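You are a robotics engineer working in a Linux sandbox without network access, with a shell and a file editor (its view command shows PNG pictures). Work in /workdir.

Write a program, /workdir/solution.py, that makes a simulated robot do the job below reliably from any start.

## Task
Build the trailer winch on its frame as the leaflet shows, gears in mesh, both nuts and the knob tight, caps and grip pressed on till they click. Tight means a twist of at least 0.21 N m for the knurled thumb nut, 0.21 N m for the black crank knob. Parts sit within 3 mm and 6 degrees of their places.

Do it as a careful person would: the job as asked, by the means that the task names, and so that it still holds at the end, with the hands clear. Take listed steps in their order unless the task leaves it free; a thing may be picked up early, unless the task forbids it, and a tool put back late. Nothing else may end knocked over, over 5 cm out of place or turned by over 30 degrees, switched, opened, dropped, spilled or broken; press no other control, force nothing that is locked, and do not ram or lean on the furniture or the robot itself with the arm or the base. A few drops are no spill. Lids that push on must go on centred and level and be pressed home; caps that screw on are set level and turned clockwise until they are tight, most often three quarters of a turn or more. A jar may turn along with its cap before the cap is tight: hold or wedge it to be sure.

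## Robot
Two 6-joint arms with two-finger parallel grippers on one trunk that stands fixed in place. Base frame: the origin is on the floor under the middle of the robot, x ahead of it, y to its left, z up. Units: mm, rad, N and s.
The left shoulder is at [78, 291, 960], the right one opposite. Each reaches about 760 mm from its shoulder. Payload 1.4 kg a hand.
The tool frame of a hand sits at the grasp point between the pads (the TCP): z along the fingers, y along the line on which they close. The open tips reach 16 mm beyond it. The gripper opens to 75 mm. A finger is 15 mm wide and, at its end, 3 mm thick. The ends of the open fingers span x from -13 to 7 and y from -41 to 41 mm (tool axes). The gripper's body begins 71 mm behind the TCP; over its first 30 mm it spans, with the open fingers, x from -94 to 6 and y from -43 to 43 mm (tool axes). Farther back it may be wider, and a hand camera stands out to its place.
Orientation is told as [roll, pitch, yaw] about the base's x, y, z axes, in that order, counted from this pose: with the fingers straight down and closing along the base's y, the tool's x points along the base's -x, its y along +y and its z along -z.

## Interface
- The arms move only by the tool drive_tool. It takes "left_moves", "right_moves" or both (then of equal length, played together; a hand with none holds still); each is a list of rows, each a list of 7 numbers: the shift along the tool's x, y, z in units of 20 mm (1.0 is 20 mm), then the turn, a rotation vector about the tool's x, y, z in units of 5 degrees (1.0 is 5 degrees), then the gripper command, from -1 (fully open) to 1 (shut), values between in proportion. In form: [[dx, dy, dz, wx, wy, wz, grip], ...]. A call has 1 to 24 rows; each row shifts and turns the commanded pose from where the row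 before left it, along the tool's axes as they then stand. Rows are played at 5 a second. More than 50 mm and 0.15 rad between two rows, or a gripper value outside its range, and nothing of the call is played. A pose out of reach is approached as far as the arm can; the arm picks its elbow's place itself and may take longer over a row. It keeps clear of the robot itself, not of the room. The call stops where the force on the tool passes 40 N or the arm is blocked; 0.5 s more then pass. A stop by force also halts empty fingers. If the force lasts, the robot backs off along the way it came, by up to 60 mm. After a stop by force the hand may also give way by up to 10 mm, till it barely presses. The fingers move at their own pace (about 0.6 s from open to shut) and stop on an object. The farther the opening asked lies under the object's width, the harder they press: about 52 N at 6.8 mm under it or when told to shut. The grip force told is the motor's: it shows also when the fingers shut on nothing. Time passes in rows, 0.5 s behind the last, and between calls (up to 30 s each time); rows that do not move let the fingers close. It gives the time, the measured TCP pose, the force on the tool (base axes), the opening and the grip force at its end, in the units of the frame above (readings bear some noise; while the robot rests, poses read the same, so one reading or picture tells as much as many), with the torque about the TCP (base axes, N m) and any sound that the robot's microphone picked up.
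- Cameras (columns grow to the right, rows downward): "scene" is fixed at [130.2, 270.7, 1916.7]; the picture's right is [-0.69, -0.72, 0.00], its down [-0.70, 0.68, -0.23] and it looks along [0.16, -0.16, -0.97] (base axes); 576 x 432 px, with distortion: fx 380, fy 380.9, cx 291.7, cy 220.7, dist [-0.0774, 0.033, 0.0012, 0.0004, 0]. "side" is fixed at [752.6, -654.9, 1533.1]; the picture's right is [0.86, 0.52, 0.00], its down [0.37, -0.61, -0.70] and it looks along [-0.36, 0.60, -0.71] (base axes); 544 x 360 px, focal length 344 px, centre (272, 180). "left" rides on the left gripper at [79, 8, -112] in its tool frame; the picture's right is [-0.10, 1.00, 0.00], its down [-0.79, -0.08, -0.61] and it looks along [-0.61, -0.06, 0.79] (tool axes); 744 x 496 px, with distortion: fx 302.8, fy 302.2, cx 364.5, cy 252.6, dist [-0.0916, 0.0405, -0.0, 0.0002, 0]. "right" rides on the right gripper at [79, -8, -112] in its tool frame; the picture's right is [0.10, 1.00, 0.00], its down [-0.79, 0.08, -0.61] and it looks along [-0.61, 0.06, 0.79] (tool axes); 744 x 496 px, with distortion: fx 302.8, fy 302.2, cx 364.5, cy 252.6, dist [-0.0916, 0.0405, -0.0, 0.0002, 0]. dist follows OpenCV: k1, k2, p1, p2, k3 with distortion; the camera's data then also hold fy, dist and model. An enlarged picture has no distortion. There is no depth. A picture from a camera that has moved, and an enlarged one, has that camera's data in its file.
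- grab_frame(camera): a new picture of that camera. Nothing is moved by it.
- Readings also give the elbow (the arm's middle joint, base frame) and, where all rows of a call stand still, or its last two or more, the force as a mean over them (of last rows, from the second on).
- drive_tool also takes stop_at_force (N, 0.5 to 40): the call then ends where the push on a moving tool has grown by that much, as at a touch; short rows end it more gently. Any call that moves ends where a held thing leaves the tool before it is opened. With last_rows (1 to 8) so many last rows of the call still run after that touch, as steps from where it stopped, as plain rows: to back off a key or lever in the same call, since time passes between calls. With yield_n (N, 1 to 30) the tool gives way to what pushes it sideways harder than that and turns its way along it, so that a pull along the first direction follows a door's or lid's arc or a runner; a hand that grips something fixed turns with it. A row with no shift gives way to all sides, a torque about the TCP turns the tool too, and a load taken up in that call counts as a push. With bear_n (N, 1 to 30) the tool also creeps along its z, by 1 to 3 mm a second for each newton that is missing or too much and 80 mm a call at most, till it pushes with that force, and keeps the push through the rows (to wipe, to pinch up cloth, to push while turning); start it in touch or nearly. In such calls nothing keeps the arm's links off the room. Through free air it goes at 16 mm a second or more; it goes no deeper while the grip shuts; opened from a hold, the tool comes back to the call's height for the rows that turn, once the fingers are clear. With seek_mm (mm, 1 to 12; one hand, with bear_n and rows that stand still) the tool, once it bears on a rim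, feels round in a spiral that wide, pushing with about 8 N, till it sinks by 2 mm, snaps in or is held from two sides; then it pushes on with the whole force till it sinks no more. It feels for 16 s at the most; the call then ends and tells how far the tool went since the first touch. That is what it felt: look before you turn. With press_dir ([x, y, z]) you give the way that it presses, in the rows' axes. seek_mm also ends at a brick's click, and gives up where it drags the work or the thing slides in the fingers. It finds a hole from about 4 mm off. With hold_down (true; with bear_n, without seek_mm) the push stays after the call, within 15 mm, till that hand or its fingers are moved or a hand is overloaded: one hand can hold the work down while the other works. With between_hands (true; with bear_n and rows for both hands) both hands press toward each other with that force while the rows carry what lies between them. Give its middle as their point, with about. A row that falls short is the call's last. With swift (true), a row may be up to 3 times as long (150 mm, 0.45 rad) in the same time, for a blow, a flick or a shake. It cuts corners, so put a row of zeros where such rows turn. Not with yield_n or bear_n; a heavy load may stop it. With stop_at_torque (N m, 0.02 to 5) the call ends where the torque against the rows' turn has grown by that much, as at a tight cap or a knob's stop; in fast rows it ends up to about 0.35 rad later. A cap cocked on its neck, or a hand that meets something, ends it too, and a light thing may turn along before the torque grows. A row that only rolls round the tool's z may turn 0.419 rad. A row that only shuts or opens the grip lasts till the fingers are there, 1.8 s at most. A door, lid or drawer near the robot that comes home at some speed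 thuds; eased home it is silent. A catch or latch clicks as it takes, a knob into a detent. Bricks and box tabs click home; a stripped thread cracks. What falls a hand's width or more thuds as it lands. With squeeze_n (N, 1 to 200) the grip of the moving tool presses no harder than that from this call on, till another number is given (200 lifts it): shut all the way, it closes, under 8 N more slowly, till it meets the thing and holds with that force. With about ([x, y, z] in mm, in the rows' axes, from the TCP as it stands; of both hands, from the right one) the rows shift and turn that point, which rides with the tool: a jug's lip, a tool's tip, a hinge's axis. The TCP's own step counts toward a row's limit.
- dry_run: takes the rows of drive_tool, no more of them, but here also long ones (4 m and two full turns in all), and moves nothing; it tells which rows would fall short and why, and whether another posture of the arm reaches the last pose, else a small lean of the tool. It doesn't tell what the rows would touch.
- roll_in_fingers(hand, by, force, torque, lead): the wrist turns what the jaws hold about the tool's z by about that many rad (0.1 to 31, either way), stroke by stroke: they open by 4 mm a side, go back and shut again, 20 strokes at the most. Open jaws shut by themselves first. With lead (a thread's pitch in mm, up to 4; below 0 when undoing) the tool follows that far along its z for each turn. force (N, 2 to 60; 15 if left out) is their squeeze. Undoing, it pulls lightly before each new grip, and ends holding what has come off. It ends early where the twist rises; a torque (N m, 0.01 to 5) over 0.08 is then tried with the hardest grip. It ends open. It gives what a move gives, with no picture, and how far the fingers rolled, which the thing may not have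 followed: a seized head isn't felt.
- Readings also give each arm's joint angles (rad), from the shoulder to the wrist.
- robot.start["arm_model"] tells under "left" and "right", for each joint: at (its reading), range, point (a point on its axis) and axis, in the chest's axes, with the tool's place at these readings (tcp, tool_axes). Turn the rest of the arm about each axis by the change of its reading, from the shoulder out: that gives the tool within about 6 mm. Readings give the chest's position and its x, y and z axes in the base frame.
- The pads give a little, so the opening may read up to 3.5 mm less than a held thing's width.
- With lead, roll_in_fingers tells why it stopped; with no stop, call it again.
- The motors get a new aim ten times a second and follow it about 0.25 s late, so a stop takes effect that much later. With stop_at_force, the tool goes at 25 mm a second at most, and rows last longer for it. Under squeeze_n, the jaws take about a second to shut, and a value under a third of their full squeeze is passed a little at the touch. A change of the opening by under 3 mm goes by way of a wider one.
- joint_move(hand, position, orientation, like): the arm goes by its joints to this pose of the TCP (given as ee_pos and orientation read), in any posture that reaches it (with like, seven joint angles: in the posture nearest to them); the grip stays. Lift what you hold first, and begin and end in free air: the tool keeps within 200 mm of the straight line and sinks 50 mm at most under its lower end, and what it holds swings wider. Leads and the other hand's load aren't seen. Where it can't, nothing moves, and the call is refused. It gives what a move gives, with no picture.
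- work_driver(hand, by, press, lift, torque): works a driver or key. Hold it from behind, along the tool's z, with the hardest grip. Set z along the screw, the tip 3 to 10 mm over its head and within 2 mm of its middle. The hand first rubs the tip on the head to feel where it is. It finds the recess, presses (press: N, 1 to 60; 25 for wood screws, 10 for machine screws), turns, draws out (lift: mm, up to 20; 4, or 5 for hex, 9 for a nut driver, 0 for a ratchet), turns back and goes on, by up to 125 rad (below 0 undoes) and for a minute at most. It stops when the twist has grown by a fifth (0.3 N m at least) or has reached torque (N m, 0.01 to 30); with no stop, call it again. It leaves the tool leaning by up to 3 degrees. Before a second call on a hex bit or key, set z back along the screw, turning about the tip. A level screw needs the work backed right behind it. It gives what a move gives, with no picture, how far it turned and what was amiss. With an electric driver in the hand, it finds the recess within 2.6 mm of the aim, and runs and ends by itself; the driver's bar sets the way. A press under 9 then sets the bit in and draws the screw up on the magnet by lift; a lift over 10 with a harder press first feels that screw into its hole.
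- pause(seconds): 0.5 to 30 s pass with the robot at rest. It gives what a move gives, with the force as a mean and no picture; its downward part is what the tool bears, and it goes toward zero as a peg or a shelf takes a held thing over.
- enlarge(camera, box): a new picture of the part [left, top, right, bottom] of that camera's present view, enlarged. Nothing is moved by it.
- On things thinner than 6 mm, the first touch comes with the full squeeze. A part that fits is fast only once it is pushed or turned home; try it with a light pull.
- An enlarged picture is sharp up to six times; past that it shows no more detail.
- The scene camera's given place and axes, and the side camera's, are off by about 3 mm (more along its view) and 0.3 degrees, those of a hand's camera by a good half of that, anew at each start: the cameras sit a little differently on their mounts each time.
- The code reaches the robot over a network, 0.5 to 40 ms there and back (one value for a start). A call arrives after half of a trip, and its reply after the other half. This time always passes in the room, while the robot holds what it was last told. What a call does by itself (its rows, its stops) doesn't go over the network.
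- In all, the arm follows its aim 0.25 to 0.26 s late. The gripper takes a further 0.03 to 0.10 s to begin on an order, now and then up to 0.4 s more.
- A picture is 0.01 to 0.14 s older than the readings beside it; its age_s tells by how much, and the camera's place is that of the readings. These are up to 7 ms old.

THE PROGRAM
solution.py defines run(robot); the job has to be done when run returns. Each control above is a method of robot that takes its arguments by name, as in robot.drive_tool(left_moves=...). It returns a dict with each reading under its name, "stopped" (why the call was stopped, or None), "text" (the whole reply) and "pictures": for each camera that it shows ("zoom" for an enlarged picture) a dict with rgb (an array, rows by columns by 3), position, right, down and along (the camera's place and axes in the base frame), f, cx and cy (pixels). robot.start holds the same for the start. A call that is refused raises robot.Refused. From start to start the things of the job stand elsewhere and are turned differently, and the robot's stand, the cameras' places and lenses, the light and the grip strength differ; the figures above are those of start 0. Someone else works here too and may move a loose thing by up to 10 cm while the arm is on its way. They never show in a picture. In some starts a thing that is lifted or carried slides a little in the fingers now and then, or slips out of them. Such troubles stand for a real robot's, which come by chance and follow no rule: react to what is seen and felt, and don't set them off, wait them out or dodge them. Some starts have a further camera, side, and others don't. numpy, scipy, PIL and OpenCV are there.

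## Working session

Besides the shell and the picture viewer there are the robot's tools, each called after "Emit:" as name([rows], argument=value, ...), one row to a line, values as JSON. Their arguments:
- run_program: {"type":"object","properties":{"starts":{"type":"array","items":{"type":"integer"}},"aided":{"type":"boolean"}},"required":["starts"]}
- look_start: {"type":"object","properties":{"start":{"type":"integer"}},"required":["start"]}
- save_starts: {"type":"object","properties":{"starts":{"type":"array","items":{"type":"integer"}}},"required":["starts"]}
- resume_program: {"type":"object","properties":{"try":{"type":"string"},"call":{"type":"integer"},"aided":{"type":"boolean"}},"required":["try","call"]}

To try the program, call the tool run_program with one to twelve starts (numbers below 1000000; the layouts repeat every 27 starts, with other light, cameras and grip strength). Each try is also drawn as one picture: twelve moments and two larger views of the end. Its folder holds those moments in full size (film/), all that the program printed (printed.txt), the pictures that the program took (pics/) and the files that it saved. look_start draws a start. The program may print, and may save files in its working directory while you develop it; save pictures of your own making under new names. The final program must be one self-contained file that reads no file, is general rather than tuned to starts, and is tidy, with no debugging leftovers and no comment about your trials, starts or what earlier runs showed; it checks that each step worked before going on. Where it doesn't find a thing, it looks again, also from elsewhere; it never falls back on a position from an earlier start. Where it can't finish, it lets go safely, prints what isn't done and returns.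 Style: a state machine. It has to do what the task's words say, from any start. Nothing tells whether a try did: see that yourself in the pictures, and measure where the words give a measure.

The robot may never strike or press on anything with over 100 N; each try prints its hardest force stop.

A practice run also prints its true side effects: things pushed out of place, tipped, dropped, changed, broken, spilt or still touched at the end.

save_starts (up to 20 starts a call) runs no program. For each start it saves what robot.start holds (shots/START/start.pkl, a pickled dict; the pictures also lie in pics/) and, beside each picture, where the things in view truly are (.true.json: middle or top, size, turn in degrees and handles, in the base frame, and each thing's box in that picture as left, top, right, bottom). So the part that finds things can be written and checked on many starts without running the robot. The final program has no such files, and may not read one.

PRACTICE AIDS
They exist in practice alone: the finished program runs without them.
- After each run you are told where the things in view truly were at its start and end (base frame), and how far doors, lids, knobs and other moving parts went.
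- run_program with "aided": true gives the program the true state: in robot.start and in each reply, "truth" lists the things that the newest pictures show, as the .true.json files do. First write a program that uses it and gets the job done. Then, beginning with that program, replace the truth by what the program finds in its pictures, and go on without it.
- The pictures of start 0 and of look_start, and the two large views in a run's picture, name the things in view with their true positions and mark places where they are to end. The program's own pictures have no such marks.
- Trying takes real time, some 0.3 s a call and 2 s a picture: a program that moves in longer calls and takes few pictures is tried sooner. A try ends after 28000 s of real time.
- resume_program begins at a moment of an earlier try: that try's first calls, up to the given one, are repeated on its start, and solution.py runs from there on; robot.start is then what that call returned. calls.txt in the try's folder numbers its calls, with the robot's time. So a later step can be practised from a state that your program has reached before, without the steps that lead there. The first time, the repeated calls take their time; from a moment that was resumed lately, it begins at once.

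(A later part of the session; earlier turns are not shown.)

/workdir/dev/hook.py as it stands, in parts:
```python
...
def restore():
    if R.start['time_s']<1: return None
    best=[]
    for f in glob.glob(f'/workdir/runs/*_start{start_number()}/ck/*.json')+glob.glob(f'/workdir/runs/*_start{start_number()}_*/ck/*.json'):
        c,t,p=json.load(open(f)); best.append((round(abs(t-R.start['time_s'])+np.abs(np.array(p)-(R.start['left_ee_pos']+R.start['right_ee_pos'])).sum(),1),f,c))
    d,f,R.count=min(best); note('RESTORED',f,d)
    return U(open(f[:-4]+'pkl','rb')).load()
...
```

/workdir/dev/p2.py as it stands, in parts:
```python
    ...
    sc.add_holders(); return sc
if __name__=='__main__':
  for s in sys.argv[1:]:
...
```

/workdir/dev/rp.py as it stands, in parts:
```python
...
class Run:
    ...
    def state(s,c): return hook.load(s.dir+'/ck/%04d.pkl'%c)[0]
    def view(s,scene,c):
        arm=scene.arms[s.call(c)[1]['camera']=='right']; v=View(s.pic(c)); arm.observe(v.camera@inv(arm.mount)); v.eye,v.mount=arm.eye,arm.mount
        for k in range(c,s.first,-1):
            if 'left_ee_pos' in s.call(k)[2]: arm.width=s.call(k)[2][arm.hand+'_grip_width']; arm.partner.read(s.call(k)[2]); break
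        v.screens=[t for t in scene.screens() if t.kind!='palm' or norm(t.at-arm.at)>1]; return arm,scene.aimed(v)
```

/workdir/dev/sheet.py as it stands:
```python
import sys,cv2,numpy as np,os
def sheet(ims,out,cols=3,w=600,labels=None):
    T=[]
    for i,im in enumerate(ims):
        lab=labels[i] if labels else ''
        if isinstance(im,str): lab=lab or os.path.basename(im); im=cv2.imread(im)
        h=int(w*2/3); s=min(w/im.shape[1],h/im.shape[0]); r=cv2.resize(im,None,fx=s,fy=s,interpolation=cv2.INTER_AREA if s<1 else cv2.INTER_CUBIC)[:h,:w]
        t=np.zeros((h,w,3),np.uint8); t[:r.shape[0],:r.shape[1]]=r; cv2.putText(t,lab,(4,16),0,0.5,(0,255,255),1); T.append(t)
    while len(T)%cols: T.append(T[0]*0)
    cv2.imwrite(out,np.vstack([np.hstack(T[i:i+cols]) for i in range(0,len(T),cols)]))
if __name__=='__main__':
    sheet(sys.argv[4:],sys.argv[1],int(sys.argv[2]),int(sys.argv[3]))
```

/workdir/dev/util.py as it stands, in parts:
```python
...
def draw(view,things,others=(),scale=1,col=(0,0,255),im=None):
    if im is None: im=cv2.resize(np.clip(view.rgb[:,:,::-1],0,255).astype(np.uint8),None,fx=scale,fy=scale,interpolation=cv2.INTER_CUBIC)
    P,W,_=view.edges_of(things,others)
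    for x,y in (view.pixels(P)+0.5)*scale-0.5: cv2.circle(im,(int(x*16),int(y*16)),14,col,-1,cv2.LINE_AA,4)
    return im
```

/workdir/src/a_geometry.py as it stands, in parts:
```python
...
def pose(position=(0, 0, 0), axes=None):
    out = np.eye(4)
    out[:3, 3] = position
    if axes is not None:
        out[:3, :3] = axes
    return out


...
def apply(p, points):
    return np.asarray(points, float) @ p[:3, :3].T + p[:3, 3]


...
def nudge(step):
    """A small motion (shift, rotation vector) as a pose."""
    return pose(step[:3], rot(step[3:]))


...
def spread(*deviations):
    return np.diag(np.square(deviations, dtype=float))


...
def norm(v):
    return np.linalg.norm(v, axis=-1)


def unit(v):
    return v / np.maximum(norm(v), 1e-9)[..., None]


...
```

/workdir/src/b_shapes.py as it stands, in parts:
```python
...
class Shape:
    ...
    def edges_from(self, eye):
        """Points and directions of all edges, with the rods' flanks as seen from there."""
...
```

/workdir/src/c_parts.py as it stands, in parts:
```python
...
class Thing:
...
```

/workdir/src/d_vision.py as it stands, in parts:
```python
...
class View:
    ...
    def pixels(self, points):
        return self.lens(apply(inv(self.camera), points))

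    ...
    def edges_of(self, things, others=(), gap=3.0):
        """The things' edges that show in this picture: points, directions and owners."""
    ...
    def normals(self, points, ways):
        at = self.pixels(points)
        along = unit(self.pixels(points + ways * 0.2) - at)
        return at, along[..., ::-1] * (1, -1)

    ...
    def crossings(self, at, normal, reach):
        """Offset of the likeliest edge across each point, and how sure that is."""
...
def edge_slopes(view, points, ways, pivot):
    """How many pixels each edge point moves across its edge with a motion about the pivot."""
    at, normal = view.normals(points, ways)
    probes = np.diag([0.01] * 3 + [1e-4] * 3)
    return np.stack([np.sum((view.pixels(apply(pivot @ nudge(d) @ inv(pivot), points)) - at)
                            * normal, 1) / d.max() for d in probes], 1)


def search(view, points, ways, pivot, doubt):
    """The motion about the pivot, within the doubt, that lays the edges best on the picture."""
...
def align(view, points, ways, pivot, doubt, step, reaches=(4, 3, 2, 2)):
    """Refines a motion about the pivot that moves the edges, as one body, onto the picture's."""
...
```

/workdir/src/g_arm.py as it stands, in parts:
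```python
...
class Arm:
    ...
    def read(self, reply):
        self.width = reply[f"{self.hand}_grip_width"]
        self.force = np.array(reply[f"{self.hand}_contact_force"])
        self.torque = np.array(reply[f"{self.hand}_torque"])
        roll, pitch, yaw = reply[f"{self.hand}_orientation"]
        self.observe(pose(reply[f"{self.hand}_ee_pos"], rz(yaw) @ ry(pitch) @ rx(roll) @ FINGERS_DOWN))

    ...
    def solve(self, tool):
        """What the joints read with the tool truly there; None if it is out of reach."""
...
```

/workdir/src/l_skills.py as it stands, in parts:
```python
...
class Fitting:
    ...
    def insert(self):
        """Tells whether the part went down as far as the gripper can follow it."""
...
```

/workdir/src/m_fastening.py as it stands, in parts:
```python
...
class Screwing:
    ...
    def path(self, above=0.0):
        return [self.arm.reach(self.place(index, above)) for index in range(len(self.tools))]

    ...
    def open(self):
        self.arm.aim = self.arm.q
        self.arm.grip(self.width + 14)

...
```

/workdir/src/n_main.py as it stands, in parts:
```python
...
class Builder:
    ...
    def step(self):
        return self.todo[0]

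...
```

```bash
cd /workdir; sed -n '431,622p' runs/022_start1/notes.txt | grep -v "stops so far\|settle\|route\|  sink" | sed 's/  */ /g' | cut -c1-150
```

```text
[233 351] CHECKPOINT fit crank
[233 351] make way left 5 of 30
[236 361] vantage left stays 1.12
[240 364] fit ['frame'] 600 sup 0.52 odd 2.0 [ 0.21 0.54 -0.41 0.07 0.12 -0.1 ] 
[240 364] fit ['crank'] 375 sup 0.47 odd 2.8 [ 0.06 0.13 -0.39 0.36 0.1 0.13] 
[240 364] fit ['crank'] 375 sup 0.47 odd 0.0 [ 0.06 0.14 -0.54 0.4 0.12 0.15] wide
[240 364] TRUTH crank err [ 1.79 -0.04 0.34] yaw -0.4 [463.0, -80.0, 918.0] [893.0, 944.0] lean 0.6
[240 364] TRUTH shaft err [ 0.96 -1.09 0.9 ] yaw -0.6 [470.0, -23.0, 813.0] [748.0, 879.0] lean 0.2
[240 364] off [ 0.23 -3.72 14.07 -0.64 -0.47 0.17] sd [0.39 0.45 0.48]
[243 367] fit ['frame'] 124 sup 0.54 odd 0.2 [ 0.17 0.03 0.26 0.06 -0.02 -0.08] 
[243 367] fit ['shaft'] 178 sup 0.32 odd 4.4 [ 0.63 0.04 0.68 1.21 0.33 -0.46] 
[243 367] fit ['crank'] 310 sup 0.45 odd 15.1 [-1.04 -1.02 2.22 -0.36 -0.04 -0.15] 
[243 367] fit ['crank'] 310 sup 0.45 odd 2.3 [-1.18 -0.9 3.44 -0.68 -0.54 -0.22] wide
[243 367] TRUTH crank err [ 1.48 -1.98 -0. ] yaw -0.5 [464.0, -80.0, 906.0] [881.0, 932.0] lean 0.7
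[243 367] TRUTH shaft err [ 1.09 -1.03 0.88] yaw -0.6 [470.0, -23.0, 813.0] [748.0, 879.0] lean 0.1
[244 367] fit ['frame'] 659 sup 0.49 odd 22.9 [-1. -1.19 -0.81 0.17 -0.35 0.04] 
[244 367] fit ['crank'] 374 sup 0.49 odd 0.7 [ 0.01 0.1 -0.12 0.02 -0.06 0.09] 
[244 367] fit ['crank'] 374 sup 0.47 odd 0.0 [-0.02 0.71 -0.5 0.52 -0.25 -0.04] wide
[244 367] TRUTH crank err [ 1.39 -1.78 0.41] yaw -0.6 [464.0, -80.0, 906.0] [881.0, 932.0] lean 0.6
[244 367] TRUTH shaft err [ 1.09 -1.05 0.87] yaw -0.6 [470.0, -23.0, 813.0] [748.0, 879.0] lean 0.1
[244 367] off [ 2.06 -3.18 2.16 -0.58 -0.43 0.02] sd [0.29 0.22 0.24]
[248 379] lined up [-0.79 1.42 24.1 0.6 0.29 0.07] [-2.7 -1.8 -3.8] 21.6
[250 380] sunk, drop 0.0 [ 0.75 0.57 15.36 -0.37 -0.24 0.02] [-2.8 -1.4 -2.8] 21.6
[251 382] lowered [-0.53 -1.09 -0.37 -0.05 -0.05 0.15] [ 2.1 0.9 -2.5] 21.6
[253 384] CHECKPOINT inspect crank
[255 386] fit ['crank'] 437 sup 0.31 odd 6.7 [-0.03 -0.93 2.42 -0.34 -0.46 0.12] 
[255 386] fit ['crank'] 437 sup 0.48 odd 16.6 [ 0.32 -8.5 10.26 -6.78 -0.72 -0.04] wide
[255 386] fit ['crank'] 368 sup 0.56 odd 4.9 [ 0.1 -0.5 -0.32 -0.09 -0.64 -0.21] 
[255 386] TRUTH crank err [ 1.3 0.67 -2.33] yaw 0.3 [467.0, -84.0, 876.0] [841.0, 910.0] lean 7.0
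[256 386] fit ['crank'] 551 sup 0.36 odd 30.5 [-1.14 2.43 1.72 0.69 0.14 -0.13] 
[256 386] fit ['crank'] 551 sup 0.36 odd 10.9 [-1.13 2.46 1.76 0.78 0.05 -0.39] wide
[256 386] TRUTH crank err [ 1.46 -0.47 -0.4 ] yaw 0.3 [467.0, -84.0, 876.0] [841.0, 910.0] lean 7.4
[256 386] CHECK crank[np.True_, np.True_] [ 1.58 0.36 -0.74 0.18 7.28 -0.13] [-1. -0.6 -1.4] 31.8
[256 386] CHECKPOINT tick_off crank
[256 386] CHECKPOINT choose knob
[256 386] CHECKPOINT fetch knob
[256 386] plan knob take 0.0 put 0.5 direct 0.9
[256 386] -> right tilt 30 cost 0.9 True heading 2 3 [ 627.37 -234.25 740. ] [471.04 -24.22 868.73]
[259 394] fit ['knob'] 369 sup 0.24 odd 10.9 [-1.44 0.68 -1.83 -0.36 1.67 -1.45] 
[259 394] fit ['knob'] 369 sup 0.23 odd 2.3 [-1.44 0.68 -1.91 -0.32 1.74 -1.52] wide
[259 394] TRUTH knob err [ 1.4 -1.56 0.05] yaw 3.4 [626.0, -233.0, 748.0] [740.0, 756.0] lean 0.0
[262 397] fit ['knob'] 365 sup 0.23 odd 4.1 [ 0.25 -0.18 -1.7 -0.31 0.23 0.29] 
[262 397] fit ['knob'] 365 sup 0.23 odd 5.2 [ 0.15 -0.13 -2.93 0.26 -2.66 1.71] wide
[262 397] TRUTH knob err [ 1.3 -1.52 0.07] yaw 3.3 [626.0, -233.0, 748.0] [740.0, 756.0] lean 0.0
[267 406] take err [-0.28 0.18 0.19]
[268 408] width 32.2 of 32 [ 0.02 -0.62 0.02]
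[271 410] fit ['knob'] 339 sup 0.34 odd 13.5 [-0.18 0.07 -3.15 -0. -2.87 1.98] 
[271 410] fit ['knob'] 339 sup 0.34 odd 1.9 [-0.18 0.07 -3.28 0.05 -2.91 1.99] wide
[271 410] TRUTH knob err [ 1.26 -1.86 0.94] yaw 0.6 [626.0, -234.0, 770.0] [762.0, 778.0] lean 0.5
[271 410] CHECKPOINT fit knob
[273 415] REPLY every row is in reach
[274 415] REPLY every row is in reach
[274 415] vantage left moves 0.48
[278 421] fit ['shaft'] 75 sup 0.26 odd 7.8 [-1.39 -0.01 -1.19 0.14 0.25 0.38] 
[278 421] fit ['knob'] 333 sup 0.41 odd 5.3 [-0.04 -0. -2.39 0.4 -0.4 0.12] 
[278 421] fit ['knob'] 333 sup 0.41 odd 1.0 [-0.04 0.01 -2.6 0.51 -0.51 0.15] wide
[278 421] TRUTH knob err [-0.53 -0.25 1.61] yaw 1.2 [465.0, -26.0, 898.0] [890.0, 907.0] lean 1.1
[278 421] TRUTH shaft err [ 1.15 -1.16 0.67] yaw 0.4 [470.0, -23.0, 813.0] [748.0, 879.0] lean 0.2
[278 421] off [-6.83 -1.54 12.96 -0.76 1.04 -0.24] sd [0.59 0.21 0.37]
[281 423] fit ['shaft'] 82 sup 0.23 odd 2.3 [ 0.98 -0.54 -0.2 0.25 0.24 0.2 ] 
[281 423] fit ['knob'] 81 sup 0.32 odd 19.7 [ 0.23 -1.64 -2.12 -0.13 -0.1 -0.75] 
[281 423] fit ['knob'] 81 sup 0.42 odd 12.0 [ 1.38 -1.49 -10.25 -0.67 2.72 -0.06] wide
[281 423] fit ['knob'] 128 sup 0.35 odd 6.3 [-0.55 0.03 -5.13 -1.35 -1.42 -0.43] 
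[281 423] TRUTH knob err [-0.35 7.73 2.13] yaw 1.7 [471.0, -24.0, 894.0] [886.0, 902.0] lean 1.6
[281 423] TRUTH shaft err [ 1.15 -1.13 0.67] yaw 0.4 [470.0, -23.0, 813.0] [748.0, 879.0] lean 0.2
[282 423] fit ['frame'] 43 sup 0.47 odd 5.7 [-0.11 0.67 1.6 1.91 -0.43 0.06] 
[282 423] fit ['shaft'] 73 sup 0.07 odd 1.7 [ 0.22 -0.16 -0.21 -0.12 0.24 0.18] 
[282 423] fit ['knob'] 301 sup 0.09 odd 1.4 [-1.16 -0.09 -0.3 0.1 0.23 -0.19] 
[282 423] fit ['knob'] 301 sup 0.39 odd 11.9 [-9.12 -2.51 -2.89 0.09 -1.02 2.09] wide
[282 423] fit ['knob'] 337 sup 0.42 odd 0.3 [ 0. 0.03 -0.69 0.05 0.27 0.18] 
[282 423] TRUTH knob err [-1.37 -1.81 1.42] yaw 0.0 [471.0, -24.0, 894.0] [886.0, 902.0] lean 0.1
[282 423] TRUTH shaft err [ 1.12 -1.14 0.61] yaw 0.4 [470.0, -23.0, 813.0] [748.0, 879.0] lean 0.2
[282 423] off [-1.48 -1.4 8.82 -0.22 0.17 -0.4 ] sd [0.72 0.29 0.44]
[288 440] lined up [ 2.18 1.39 17.05 0.7 -1.04 -0.11] [-2.4 -1.6 -0.8] 32.2
[291 443] sunk, drop 0.0 [ 2.81 1.32 10.82 0.23 -0.5 -0.22] [-1.5 -1.4 2.2] 32.2
[292 444] lowered [ 4.26 2.78 10.73 0.44 -1.15 0.14] [-0.4 0.6 5. ] 32.2
[293 446] wiggled [ 5.29 2.16 11.3 0.34 -1.42 -0.04] [0.7 0.8 1.4] 32.2
[295 452] wiggled [ 6.44 2. 11.18 0.57 -1.61 -0.07] [-0.6 -0.8 0.7] 32.2
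[297 457] wiggled [ 6.49 2.4 11.31 0.57 -1.72 -0.08] [0.9 0.6 2.1] 32.2
[300 459] fit ['frame'] 23 sup 0.26 odd 1.2 [ 0.2 -0.36 -0.08 -1. 0.61 -0.12] 
[300 459] fit ['shaft'] 75 sup 0.25 odd 10.6 [-0.72 0.34 -1.92 0.44 0.87 0.66] 
[300 459] fit ['knob'] 333 sup 0.42 odd 0.7 [-0. 0.08 -0.26 0.68 -0.01 0.18] 
[300 459] fit ['knob'] 333 sup 0.42 odd 0.1 [ 0. 0.08 -0.33 0.74 -0.05 0.19] wide
[300 459] TRUTH knob err [-2.61 -0.4 1.66] yaw 0.2 [476.0, -23.0, 897.0] [889.0, 905.0] lean 0.1
[300 459] TRUTH shaft err [ 1.13 -1.19 0.65] yaw -0.6 [470.0, -23.0, 813.0] [748.0, 879.0] lean 0.2
[300 459] off [ 2.38 0.98 12. -0.11 0.1 -0.21] sd [0.61 0.2 0.38]
[303 462] fit ['shaft'] 83 sup 0.26 odd 2.6 [ 0.35 -0.1 -1.76 0.27 0.23 0.23] 
[303 462] fit ['knob'] 76 sup 0.37 odd 21.9 [ 2.46 -1.95 -1.76 -0.14 -0.03 -0.82] 
[303 462] fit ['knob'] 76 sup 0.39 odd 3.5 [ 2.63 -1.92 -4.57 -0.34 -1.5 -0.68] wide
[303 462] TRUTH knob err [-0.04 -1.13 -0.46] yaw 0.6 [475.0, -23.0, 892.0] [884.0, 900.0] lean 0.4
[303 462] TRUTH shaft err [ 1.07 -1.12 0.75] yaw -0.6 [470.0, -23.0, 813.0] [748.0, 879.0] lean 0.2
[304 462] fit ['shaft'] 77 sup 0.26 odd 9.8 [-0.61 -0.31 -0.28 -0.03 0.94 0.87] 
[304 462] fit ['knob'] 336 sup 0.44 odd 3.6 [-0.03 0.07 -1.75 0.03 0.15 0.2 ] 
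[304 462] fit ['knob'] 336 sup 0.44 odd 0.5 [-0.03 0.08 -1.9 0.11 0.12 0.22] wide
[304 462] TRUTH knob err [ 0.22 -0.62 -0.34] yaw 0.6 [475.0, -23.0, 892.0] [884.0, 900.0] lean 0.4
[304 462] TRUTH shaft err [ 1.05 -1.12 0.76] yaw -0.6 [470.0, -23.0, 813.0] [748.0, 879.0] lean 0.3
[304 462] off [ 4.3 0.5 4.9 -0.42 0.45 0.17] sd [0.19 0.16 0.14]
[308 473] lined up [ 0.55 1.65 16.51 0.39 -0.82 0.24] [-0.1 0.9 1.1] 32.2
[311 476] sunk, drop 0.0 [-0.16 0.58 8.94 -0.19 -0.11 0.18] [-1.3 -1.8 2.6] 32.2
[312 477] lowered [ 1.35 -0.97 6.32 0.21 -0.13 -0.09] [-1.1 -0.3 4.9] 32.2
[314 480] CHECKPOINT inspect knob
[316 481] fit ['knob'] 372 sup 0.03 odd 1.2 [-0.4 -0.47 0.39 -0.19 -0.57 0.35] 
[316 481] fit ['knob'] 372 sup 0.27 odd 15.9 [-2.65 6.2 -6.71 0.49 0.83 0.98] wide
[316 481] fit ['knob'] 357 sup 0.27 odd 1.6 [-0.12 0.01 -1.24 -0. -0.17 -0.15] 
[316 481] TRUTH knob err [ 0.57 -1.02 2.15] yaw 0.6 [470.0, -25.0, 883.0] [875.0, 892.0] lean 1.7
[317 481] fit ['knob'] 273 sup 0.47 odd 29.4 [ 0.02 -1.86 -7.64 -0.97 0.06 0.26] 
[317 481] fit ['knob'] 273 sup 0.47 odd 14.3 [ 0.04 -1.87 -7.47 -0.98 0.12 0.28] wide
[317 481] TRUTH knob err [ 0.78 -0.59 0.85] yaw 0.6 [470.0, -25.0, 883.0] [875.0, 892.0] lean 1.3
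[317 481] CHECK knob[np.True_, np.True_] [-0.2 -1.04 7.06 1.07 0.33 0.15] [-0.1 -0.1 -1.5] 41.9
[317 481] CHECKPOINT screw knob
[317 481] strokes left 144 tilt 25.0 50.0
[320 488] fit ['crank'] 509 sup 0.37 odd 35.1 [-2.72 -1.37 -0.35 0.11 0.67 -0.81] 
[320 488] fit ['crank'] 509 sup 0.46 odd 10.0 [-2.83 -1.93 0.78 -0.35 0.79 -0.29] wide
[320 488] fit ['crank'] 451 sup 0.43 odd 2.2 [ 0.04 -0.06 0.69 -0.03 -0.04 0.18] 
[320 488] TRUTH crank err [ 0.95 -0.47 -1.3 ] yaw 0.4 [469.0, -84.0, 876.0] [841.0, 910.0] lean 7.8
[323 492] fit ['crank'] 359 sup 0.41 odd 6.8 [0.62 0.42 0.76 0.08 0.29 0.1 ] 
[323 492] fit ['crank'] 359 sup 0.42 odd 7.4 [0.61 0.48 1.1 0.11 0.24 0.15] wide
[323 492] TRUTH crank err [ 0.9 -0.32 -1.21] yaw 0.4 [469.0, -84.0, 876.0] [841.0, 910.0] lean 7.7
[326 496] take err [ 0.77 -1.03 -0.35]
[327 499] width 9.7 of 10 [ 1.38 -1.34 -0.82]
[331 506] fit ['knob'] 383 sup 0.26 odd 10.8 [-1.93 0.47 -2.38 -0.68 0.66 0.19] 
[331 506] fit ['knob'] 376 sup 0.22 odd 10.2 [-1.45 0.37 0. -0.38 -5.52 4.93] 
[331 506] fit ['knob'] 366 sup 0.20 odd 15.5 [-1.34 0.42 0.61 -0.41 -8.37 7.4 ] 
[331 506] fit ['knob'] 361 sup 0.16 odd 7.1 [-1.59 0.34 -0.44 -0.25 -2.24 2.02] 
[331 506] fit ['knob'] 363 sup 0.18 odd 10.5 [-1.99 0.37 0.91 -1.03 4.51 -3.71] 
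[331 506] fit ['knob'] 369 sup 0.25 odd 19.0 [-2.32 0.46 -1.15 -0.99 7.64 -8.59] 
[331 506] fit ['knob'] 383 sup 0.26 odd 10.8 [-1.93 0.47 -2.38 -0.68 0.66 0.19] 
[331 506] fit ['knob'] 383 sup 0.25 odd 3.6 [-1.93 0.47 -1.73 -1.19 0.02 0.32] wide
[331 506] TRUTH knob err [ 0.87 -1.18 1.99] yaw -0.0 [470.0, -25.0, 883.0] [875.0, 892.0] lean 1.9
[331 506] height 8.22
[338 525] stroke False twist 0.08 [-5.1 1.6 -5.5] 32.7 [ 5.35 1.44 10.8 ] [ 3.61 -0.68 10.02]
[343 540] stroke False twist 0.04 [-3.7 1.1 0.6] 32.8 [2.52 1.53 2.69] [ 0.88 -0.22 6.57]
[347 554] stroke False twist 0.08 [ 0.1 -1.2 -2.9] 31.8 [2.54 1.21 1.38] [2.06 0.42 8.98]
[351 560] fit ['knob'] 380 sup 0.19 odd 5.3 [-0.51 -2.18 0.37 -0. -2.73 0.85] 
[351 560] fit ['knob'] 378 sup 0.19 odd 5.0 [-0.57 -2.18 0.46 -0.04 -1.71 0.14] 
[351 560] fit ['knob'] 363 sup 0.17 odd 8.2 [-0.28 -2.14 0.42 -0.05 -7.1 3.65] 
[351 560] fit ['knob'] 358 sup 0.15 odd 6.3 [-0.83 -2.18 0.4 0.03 3.33 -3.09] 
[351 560] fit ['knob'] 358 sup 0.15 odd 4.6 [-0.64 -2.17 0.7 -0.09 0.01 -0.92] 
[351 560] fit ['knob'] 362 sup 0.18 odd 13.2 [-1. -2.25 0.7 -1.22 8.57 -6.52] 
[351 560] fit ['knob'] 378 sup 0.19 odd 5.0 [-0.57 -2.18 0.46 -0.04 -1.71 0.14] 
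[351 560] fit ['knob'] 378 sup 0.19 odd 2.9 [-0.55 -2.33 -0.22 -1.14 -2.78 0.89] wide
[351 560] TRUTH knob err [ 1.87 -1.13 1.49] yaw 8.0 [469.0, -25.0, 882.0] [874.0, 890.0] lean 1.9
[351 560] MISHAP Lost('the knob is not on its thread')
[351 560] CHECKPOINT recover knob
```

```bash
cd /workdir; ls runs/022_start1/ov | awk -F_ '$1>=255 && $1<=390' | tr '\n' ' '; python3 dev/sheet.py view/k1.png 4 480 $(ls runs/022_start1/ov/* | awk -F/ '{split($4,a,"_"); if (a[1]>=259 && a[1]<=351) print}' | head -16)
```

```text
0255_crank.jpg 0256_crank.jpg 0259_knob.jpg 0262_knob.jpg 0271_knob.jpg 0278_knob.jpg 0281_knob.jpg 0282_knob.jpg 0300_knob.jpg 0303_knob.jpg 0304_knob.jpg 0316_knob.jpg 0317_knob.jpg 0320_crank.jpg 0323_crank.jpg 0331_knob.jpg 0351_knob.jpg 0358_knob.jpg 0359_knob.jpg 0362_crank.jpg 0365_crank.jpg 0371_knob.jpg 0388_knob.jpg 
```

View /workdir/view/k1.png

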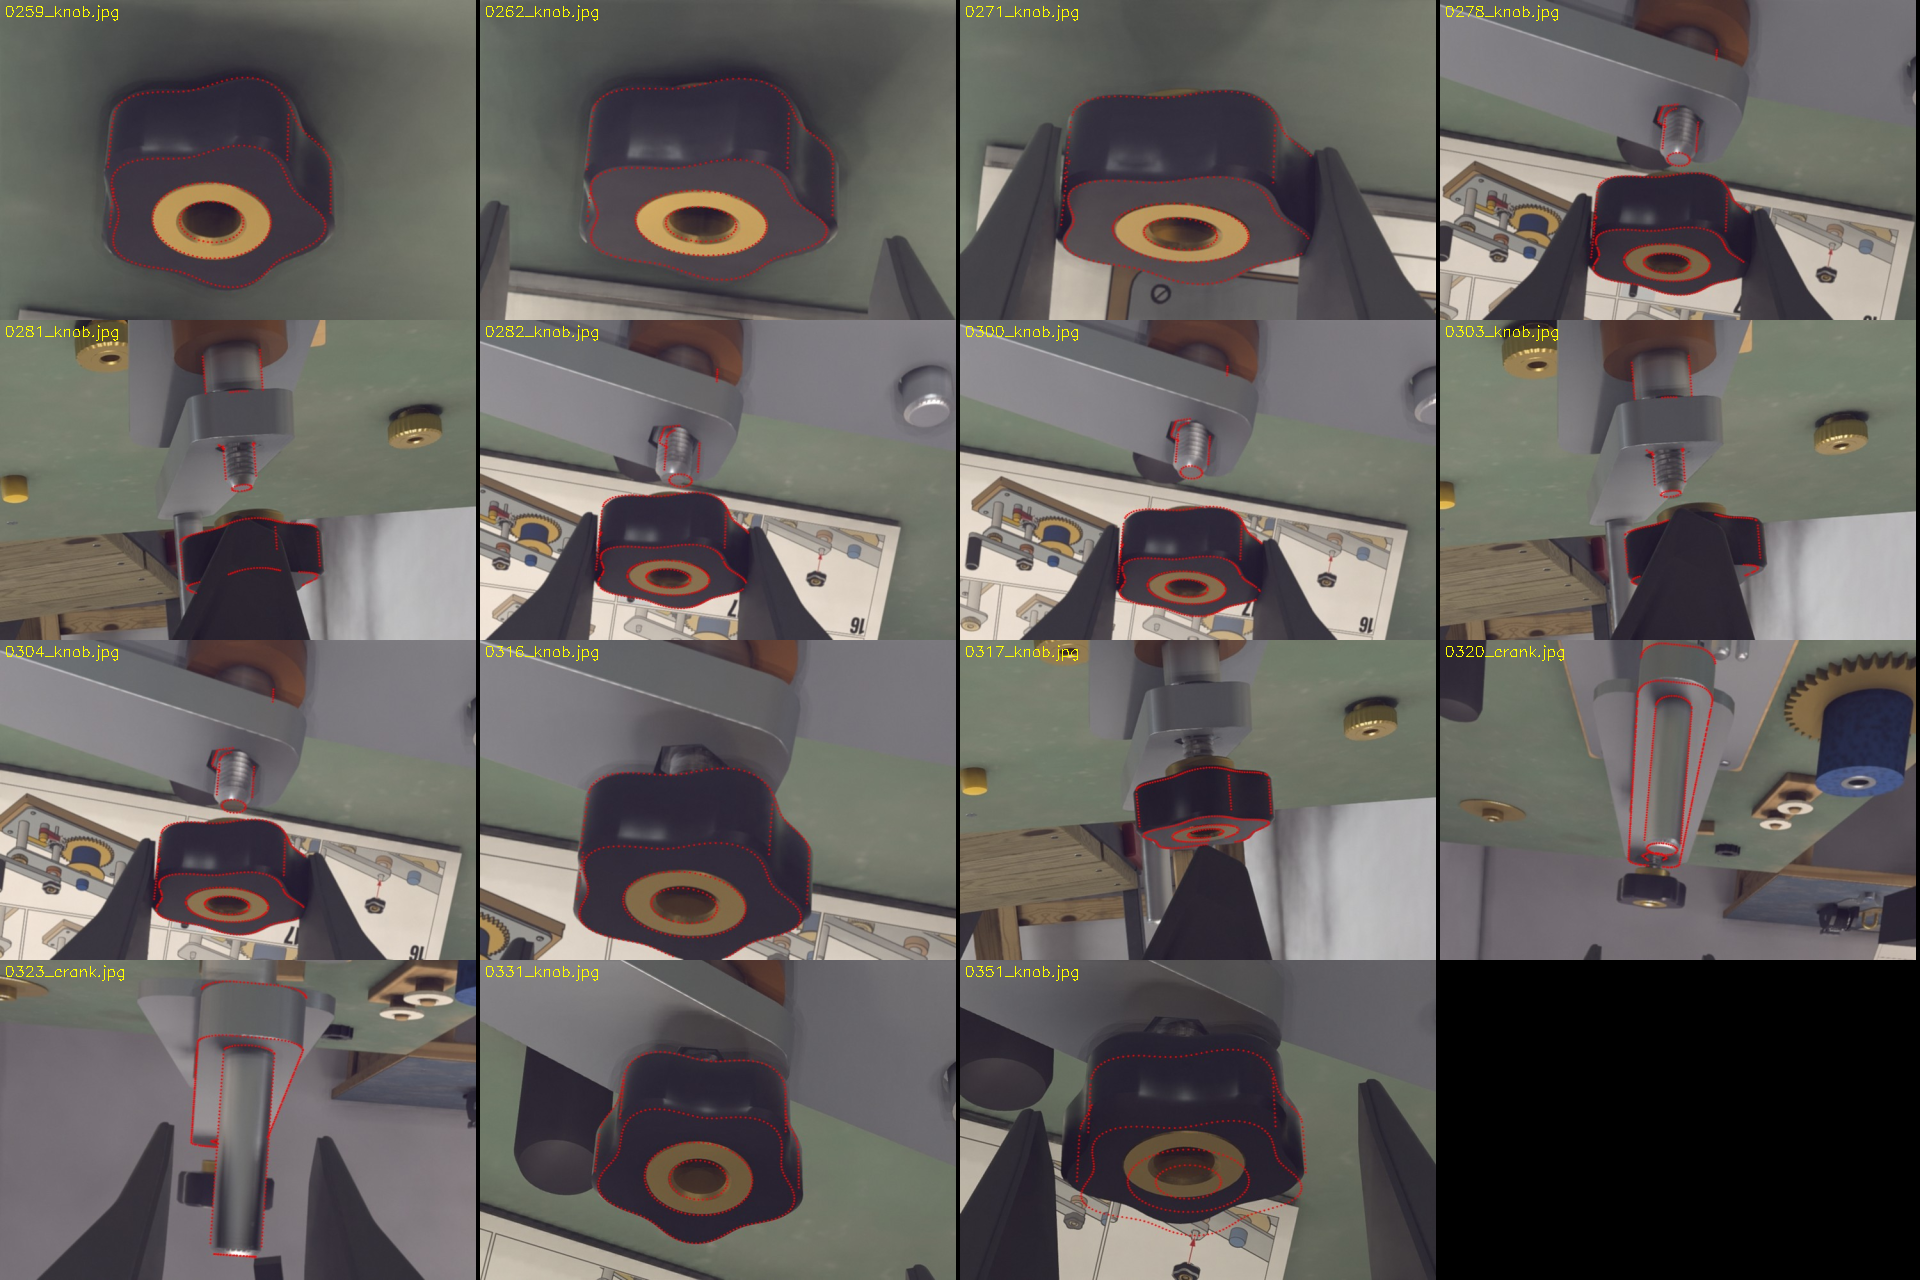

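```bash
cd /workdir; cat dev/tune.py dev/util.py; cat dev/t8.py; python3 - <<'E'
import sys; sys.path.insert(0,'dev')
from rp import *
r=Run('022_start1')
for c in (262,271,317,281,303,316):
    print(c,r.files[c])
E
```

```text
from util import *
from d_vision import *
from scipy.spatial import cKDTree
def scan(kind,fn,par,obs,key,vals):
    sc=[]
    for x in vals:
        SHAPES[kind]=fn(**{**par,key:x}); t=0
        for v,th in obs:
            P,W,_=v.edges_of([th],gap=1.5); t+=(v.support(P,W)-0.35).sum()
        sc.append(t)
    par[key]=float(vals[int(np.argmax(sc))]); SHAPES[kind]=fn(**par); print(key,par[key],np.round(np.array(sc)-max(sc)).astype(int))
def tune(kind,fn,par,obs,keys,doubt,its=(4,3,2,2,2)):
    for reach in its:
        base=SHAPES[kind]=fn(**par); alt=[fn(**{**par,k:par[k]+0.05}) for k in keys]
        H=np.eye(len(keys))*4; g=np.zeros(len(keys))
        for v,th in obs:
            P,W,_=v.edges_of([th])
            if not hasattr(th,'p0'): th.p0=th.pose.copy()
            m=th.pose@inv(th.p0); f=align(v,apply(inv(m),P),W@m[:3,:3],th.p0,doubt,m,reaches=(reach,reach)); th.pose=f.motion@th.p0; th.sup=f.support
            P,W,_=v.edges_of([th]); at,n=v.normals(P,W); off,sure=v.crossings(at,n,reach); w=sure/(1+(off/(0.3*reach))**2/2)**2
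            Lc=apply(inv(th.pose),P); eye=apply(inv(th.pose),v.camera[:3,3]); J=[]
            for a in alt:
                Q,QW=a.edges_from(eye); d,i=cKDTree(np.c_[Q,QW*0.5]).query(np.c_[Lc,W@th.pose[:3,:3]*0.5]); D=Q[i]-Lc; T=unit(QW[i]+W@th.pose[:3,:3]); D-=T*np.sum(D*T,1)[:,None]; D[norm(D)>0.08]=0
                J.append(np.sum((v.pixels(apply(th.pose,Lc+D))-at)*n,1)/0.05)
            J=np.array(J).T
            C=np.stack([np.sum((v.pixels(apply(th.pose@nudge(d),Lc))-at)*n,1)/d.max() for d in np.diag([.01]*3+[1e-4]*3)],1)
            A=np.linalg.inv((C.T*w)@C+np.diag(np.array(doubt,float)**-2)); B=(J.T*w)@C
            H+=(J.T*w)@J-B@A@B.T; g+=(J.T*w)@off
        d=np.linalg.solve(H,g)
        for k,x in zip(keys,d): par[k]=round(float(par[k]+x),2)
    SHAPES[kind]=fn(**par)
    print(kind,{k:par[k] for k in keys},np.array([th.sup for v,th in obs]))
import sys,glob,json,pickle,os,re
sys.path[:0]=['/workdir/src','/workdir/dev']
import numpy as np,cv2
np.set_printoptions(precision=2,suppress=True,linewidth=200)
from cam import load
from sheet import sheet
def draw(view,things,others=(),scale=1,col=(0,0,255),im=None):
    if im is None: im=cv2.resize(np.clip(view.rgb[:,:,::-1],0,255).astype(np.uint8),None,fx=scale,fy=scale,interpolation=cv2.INTER_CUBIC)
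    P,W,_=view.edges_of(things,others)
    for x,y in (view.pixels(P)+0.5)*scale-0.5: cv2.circle(im,(int(x*16),int(y*16)),14,col,-1,cv2.LINE_AA,4)
    return im
from shp import *
from tune import *
obs=pickle.load(open('/tmp/obs.pkl','rb')); ims=[]
for v,t,s in obs['shaft'][:2]:
    d=unit(np.cross(t.at-v.camera[:3,3],UP)); S=6
    for dz in np.arange(-2,4.1,1):
        p=dict(DEF['shaft'][0]); p.update(p0=16+dz,p1=26+dz,x1=37+dz); SHAPES['shaft']=maker('shaft')(**p); P,W,_=v.edges_of([t]); f=align(v,P,W,t.pose,[4,4,4,.01,.01,.02]); print(dz,round(f.support,3),(f.motion@t.pose)[:3,3]-t.at)
262 /workdir/runs/022_start1/pics/297_zoom.json
271 /workdir/runs/022_start1/pics/307_zoom.json
317 /workdir/runs/022_start1/pics/356_zoom.json
281 /workdir/runs/022_start1/pics/318_zoom.json
303 /workdir/runs/022_start1/pics/341_zoom.json
316 /workdir/runs/022_start1/pics/355_zoom.json
```

```bash
cd /workdir; python3 - <<'E'
import cv2,numpy as np
ims=[]
for n in (297,307,356,341):
    im=cv2.imread(f'runs/022_start1/pics/{n}_zoom.png')[::-1,::-1]
    im=(255*(im/255.)**0.6).astype(np.uint8); ims.append(cv2.resize(im,(900,600),interpolation=cv2.INTER_CUBIC))
cv2.imwrite('view/k2.png',np.vstack([np.hstack(ims[:2]),np.hstack(ims[2:])]))
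E
```

```text
(no output)
```

View /workdir/view/k2.png

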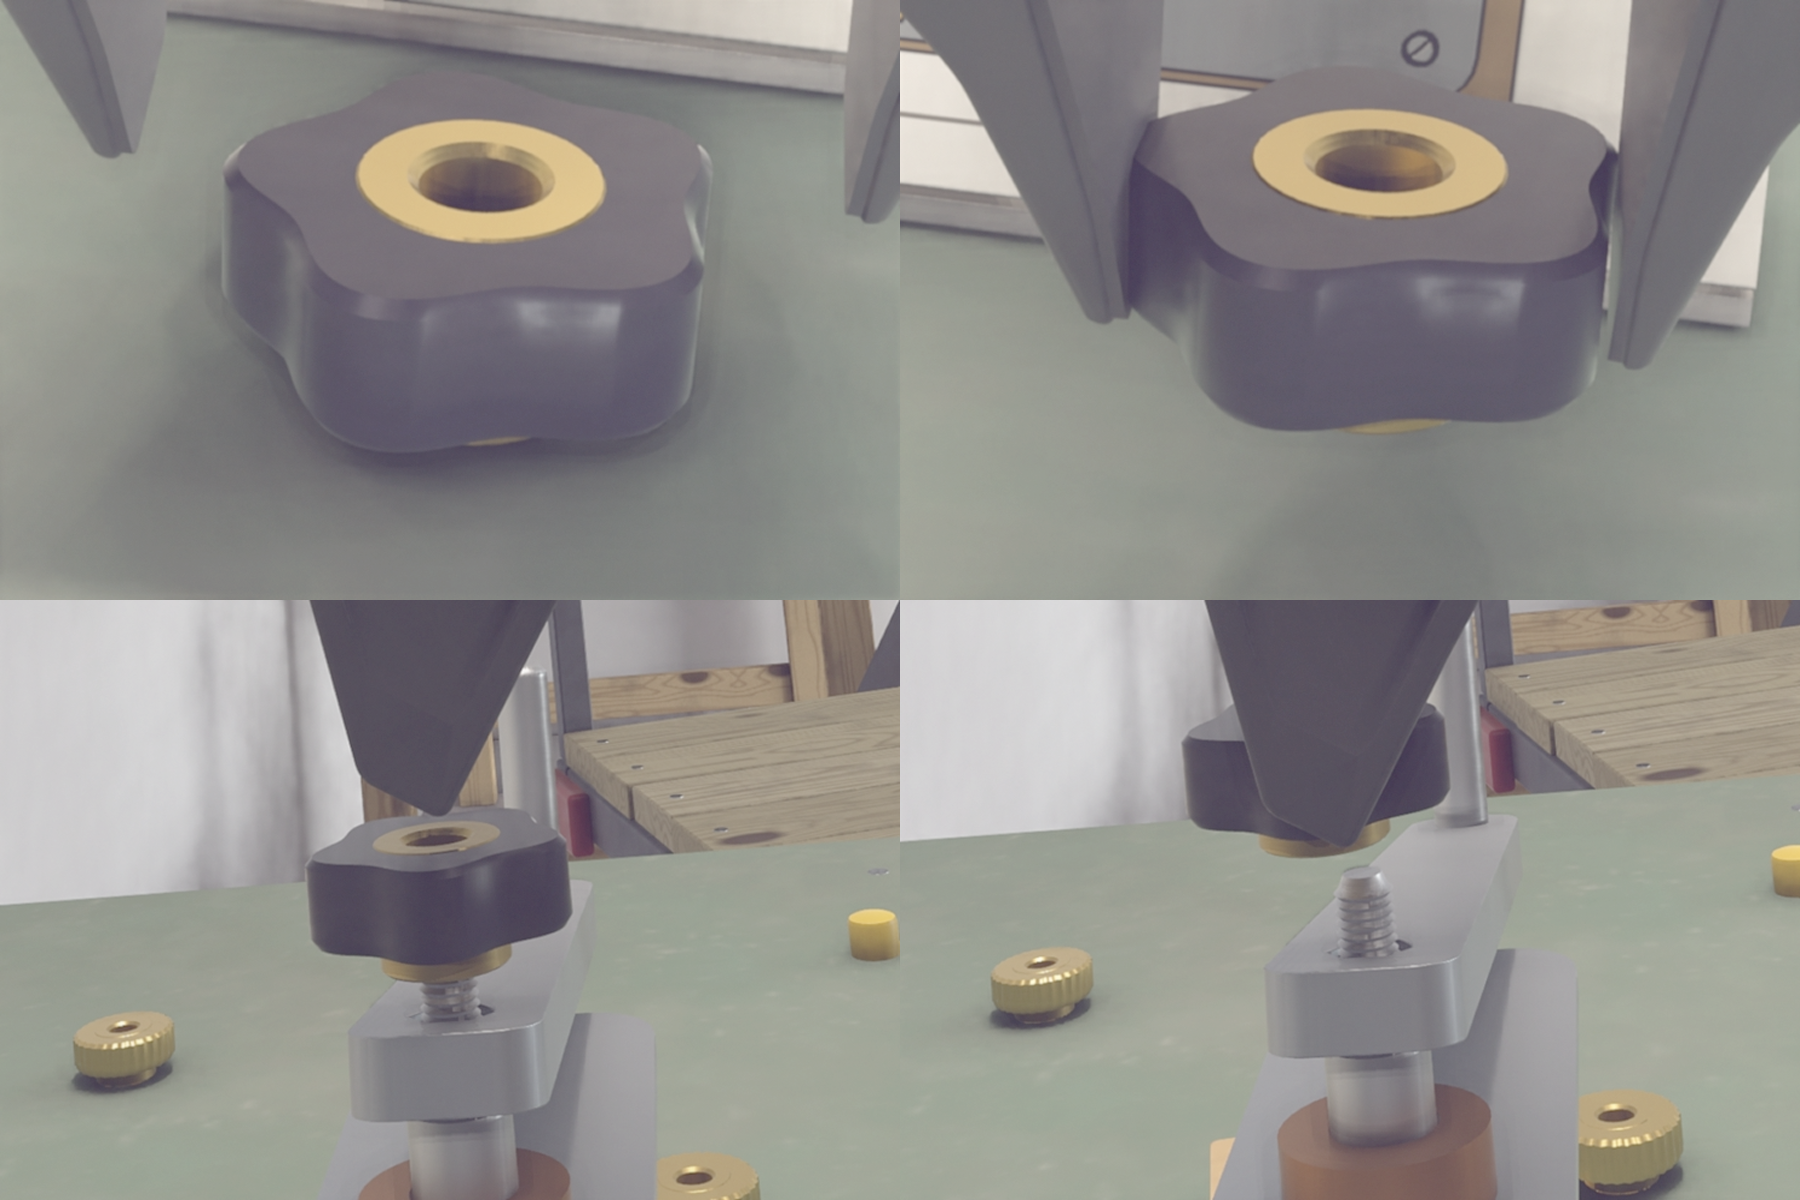

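```bash
cd /workdir; cat > dev/bias.py <<'E'
import re,glob,sys,collections,numpy as np
np.set_printoptions(precision=1,suppress=True,linewidth=200)
D=collections.defaultdict(list)
for f in sum((glob.glob(f'/workdir/runs/{p}_start*/notes.txt') for p in sys.argv[1:]),[]):
    L=open(f).read().split('\n')
    for i,l in enumerate(L):
        if '  width ' in l:
            for m in L[i+1:i+6]:
                g=re.search(r"fit \['([a-z ]+)'\] \d+ sup (\S+) odd \S+ \[(.*)\] wide",m)
                if g: D[g[1]].append([float(g[2])]+[float(x) for x in g[3].split()]); break
for k,v in D.items():
    v=np.array(v); print(k,'sup',np.round(v[:,0]*100).astype(int),'depth',v[:,3])
E
python3 dev/bias.py 019 020 021 022
```

```text
shaft sup [33 33 33 34 32 35 33] depth [-0.8  0.5  0.3 -0.7 -1.1 -0.1  0.1]
crank sup [54 55 44 42 52] depth [-0.4  0.3  2.8  0.   0.1]
grip sup [44] depth [-3.5]
knob sup [36 25 36 34] depth [-1.5 -1.8 -4.  -3.3]
tube sup [36 40 30 39 21 34 45 33 36 39] depth [ 6.6 -0.1  0.8  5.3  0.6 -0.8  0.3  1.9  1.3  0.1]
plate sup [56 53 49 52 52 55] depth [ 0.4 -0.6  0.5  0.2 -1.   1. ]
blue cap sup [36] depth [-3.9]
nut sup [30 29 33] depth [-2.9  3.1 -1.7]
ring sup [33 31 30] depth [ 0.6 -0.  -1.5]
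pawl sup [45 50 49 42 53] depth [0.8 1.4 5.6 4.3 2.1]
yellow cap sup [52 51 60] depth [-0.4  0.3 -1. ]
washer sup [46 44 39 42 45 45] depth [-2.7 -1.3  1.2 -1.1 -0.1 -0.8]
drum sup [32 33 30] depth [-0.2  0.2  0.5]
cheek sup [44 40 42] depth [-0.5  0.7 -0.3]
bush sup [49 54 48] depth [-2.7 -0.9 -1.8]
```

```bash
cd /workdir; cat > dev/obs.py <<'E'
"""Collects (view, thing, doubt) of standing and held parts from runs."""
from rp import *
import re,collections,os
def collect(patterns,kinds):
    out=collections.defaultdict(list)
    for d in sum((sorted(glob.glob(f'/workdir/runs/{p}_start*')) for p in patterns),[]):
        txt=open(d+'/notes.txt').read()
        if 'RESTORED' in txt: continue
        r=Run(os.path.basename(d)); C=[(int(a),b,c) for a,b,c in re.findall(r'\[(\d+) \d+\] CHECKPOINT (\w+) (.*)',txt)]
        for (c,state,kind),(c2,*_) in zip(C,C[1:]):
            if kind not in kinds or state!='fetch': continue
            try: b=r.state(c)
            except Exception as e: print(d,c,e); continue
            sc=b.scene; th=b.thing
            if th is None or th.kind!=kind: continue
            calls=[k for k in range(c+1,c2+1) if k in r.files][:3]
            for n,k in enumerate(calls):
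                arm,v=r.view(sc,k)
                if n==2:
                    th2=r.state(c2).thing
                    if not isinstance(th2.carrier,Arm): continue
                    t=Thing(kind,arm.pose@th2.local); doubt=spread(3,3,3,.02,.02,.05)
                else: t=Thing(kind,th.pose.copy()); doubt=spread(3,3,0.5,.004,.004,.1 if kind in PERIODS else .001)
                v.screens=[Thing(s.kind,s.pose) for s in v.screens if s is not th]; del v.eye
                P,W,_=v.edges_of([t],v.screens)
                if len(P)<30: continue
                f=align(v,P,W,t.pose,doubt,search(v,P,W,t.pose,doubt))
                if f.support>0.17: t.step=f.step; t.doubt=doubt; out[kind].append((v,t))
    return out
def tune(kind,fn,par,obs,keys,its=(4,3,3,2,2,2),prior=4):
    from scipy.spatial import cKDTree
    for reach in its:
        SHAPES[kind]=fn(**par); alt=[fn(**{**par,k:par[k]+0.05}) for k in keys]
        H=np.eye(len(keys))*prior; g=np.zeros(len(keys))
        for v,t in obs:
            P,W,_=v.edges_of([t],v.screens); f=align(v,P,W,t.pose,t.doubt/16,t.step,(reach,reach)); t.step=f.step; t.sup=f.support
            th=Thing(kind,t.pose@nudge(t.step))
            P,W,_=v.edges_of([th],v.screens); at,n=v.normals(P,W); off,sure=v.crossings(at,n,reach); w=sure/(1+(off/(0.3*reach))**2/2)**2
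            Lc=apply(inv(th.pose),P); eye=apply(inv(th.pose),v.camera[:3,3]); J=[]
            for a in alt:
                Q,QW=a.edges_from(eye); d,i=cKDTree(np.c_[Q,QW*0.5]).query(np.c_[Lc,W@th.pose[:3,:3]*0.5]); D=Q[i]-Lc; T=unit(QW[i]+W@th.pose[:3,:3]); D-=T*np.sum(D*T,1)[:,None]; D[norm(D)>0.08]=0
                J.append(np.sum((v.pixels(apply(th.pose,Lc+D))-at)*n,1)/0.05)
            J=np.array(J).T; C=edge_slopes(v,P,W,th.pose)
            A=np.linalg.inv((C.T*w)@C+np.linalg.inv(t.doubt/16)); B=(J.T*w)@C
            H+=(J.T*w)@J-B@A@B.T; g+=(J.T*w)@off
        for k,x in zip(keys,np.linalg.solve(H,g)): par[k]=round(float(par[k]+x),2)
    SHAPES[kind]=fn(**par)
    print(kind,par,'\n sup',np.array([t.sup for v,t in obs]),'\n dz',np.array([t.step[2] for v,t in obs]))
def look(obs,name,cols=4):
    from util import draw
    ims=[cv2.resize(draw(v,[Thing(t.kind,t.pose@nudge(t.step))],v.screens),(600,400))[::-1,::-1] for v,t in obs]
    ims+=[ims[0]*0]*(-len(ims)%cols); cv2.imwrite('/workdir/view/'+name,np.vstack([np.hstack(ims[i:i+cols]) for i in range(0,len(ims),cols)]))
if __name__=='__main__':
    o=collect(['019','022'],['knob','nut','bush','blue cap','grip','washer']); print({k:len(v) for k,v in o.items()}); pickle.dump(dict(o),open('/tmp/obs2.pkl','wb'))
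E
cd dev; time python3 obs.py
```

```text
{'washer': 18, 'blue cap': 3, 'nut': 11, 'grip': 5, 'knob': 17, 'bush': 9}
real	0m16.998s
user	0m11.993s
sys	0m3.060s
```

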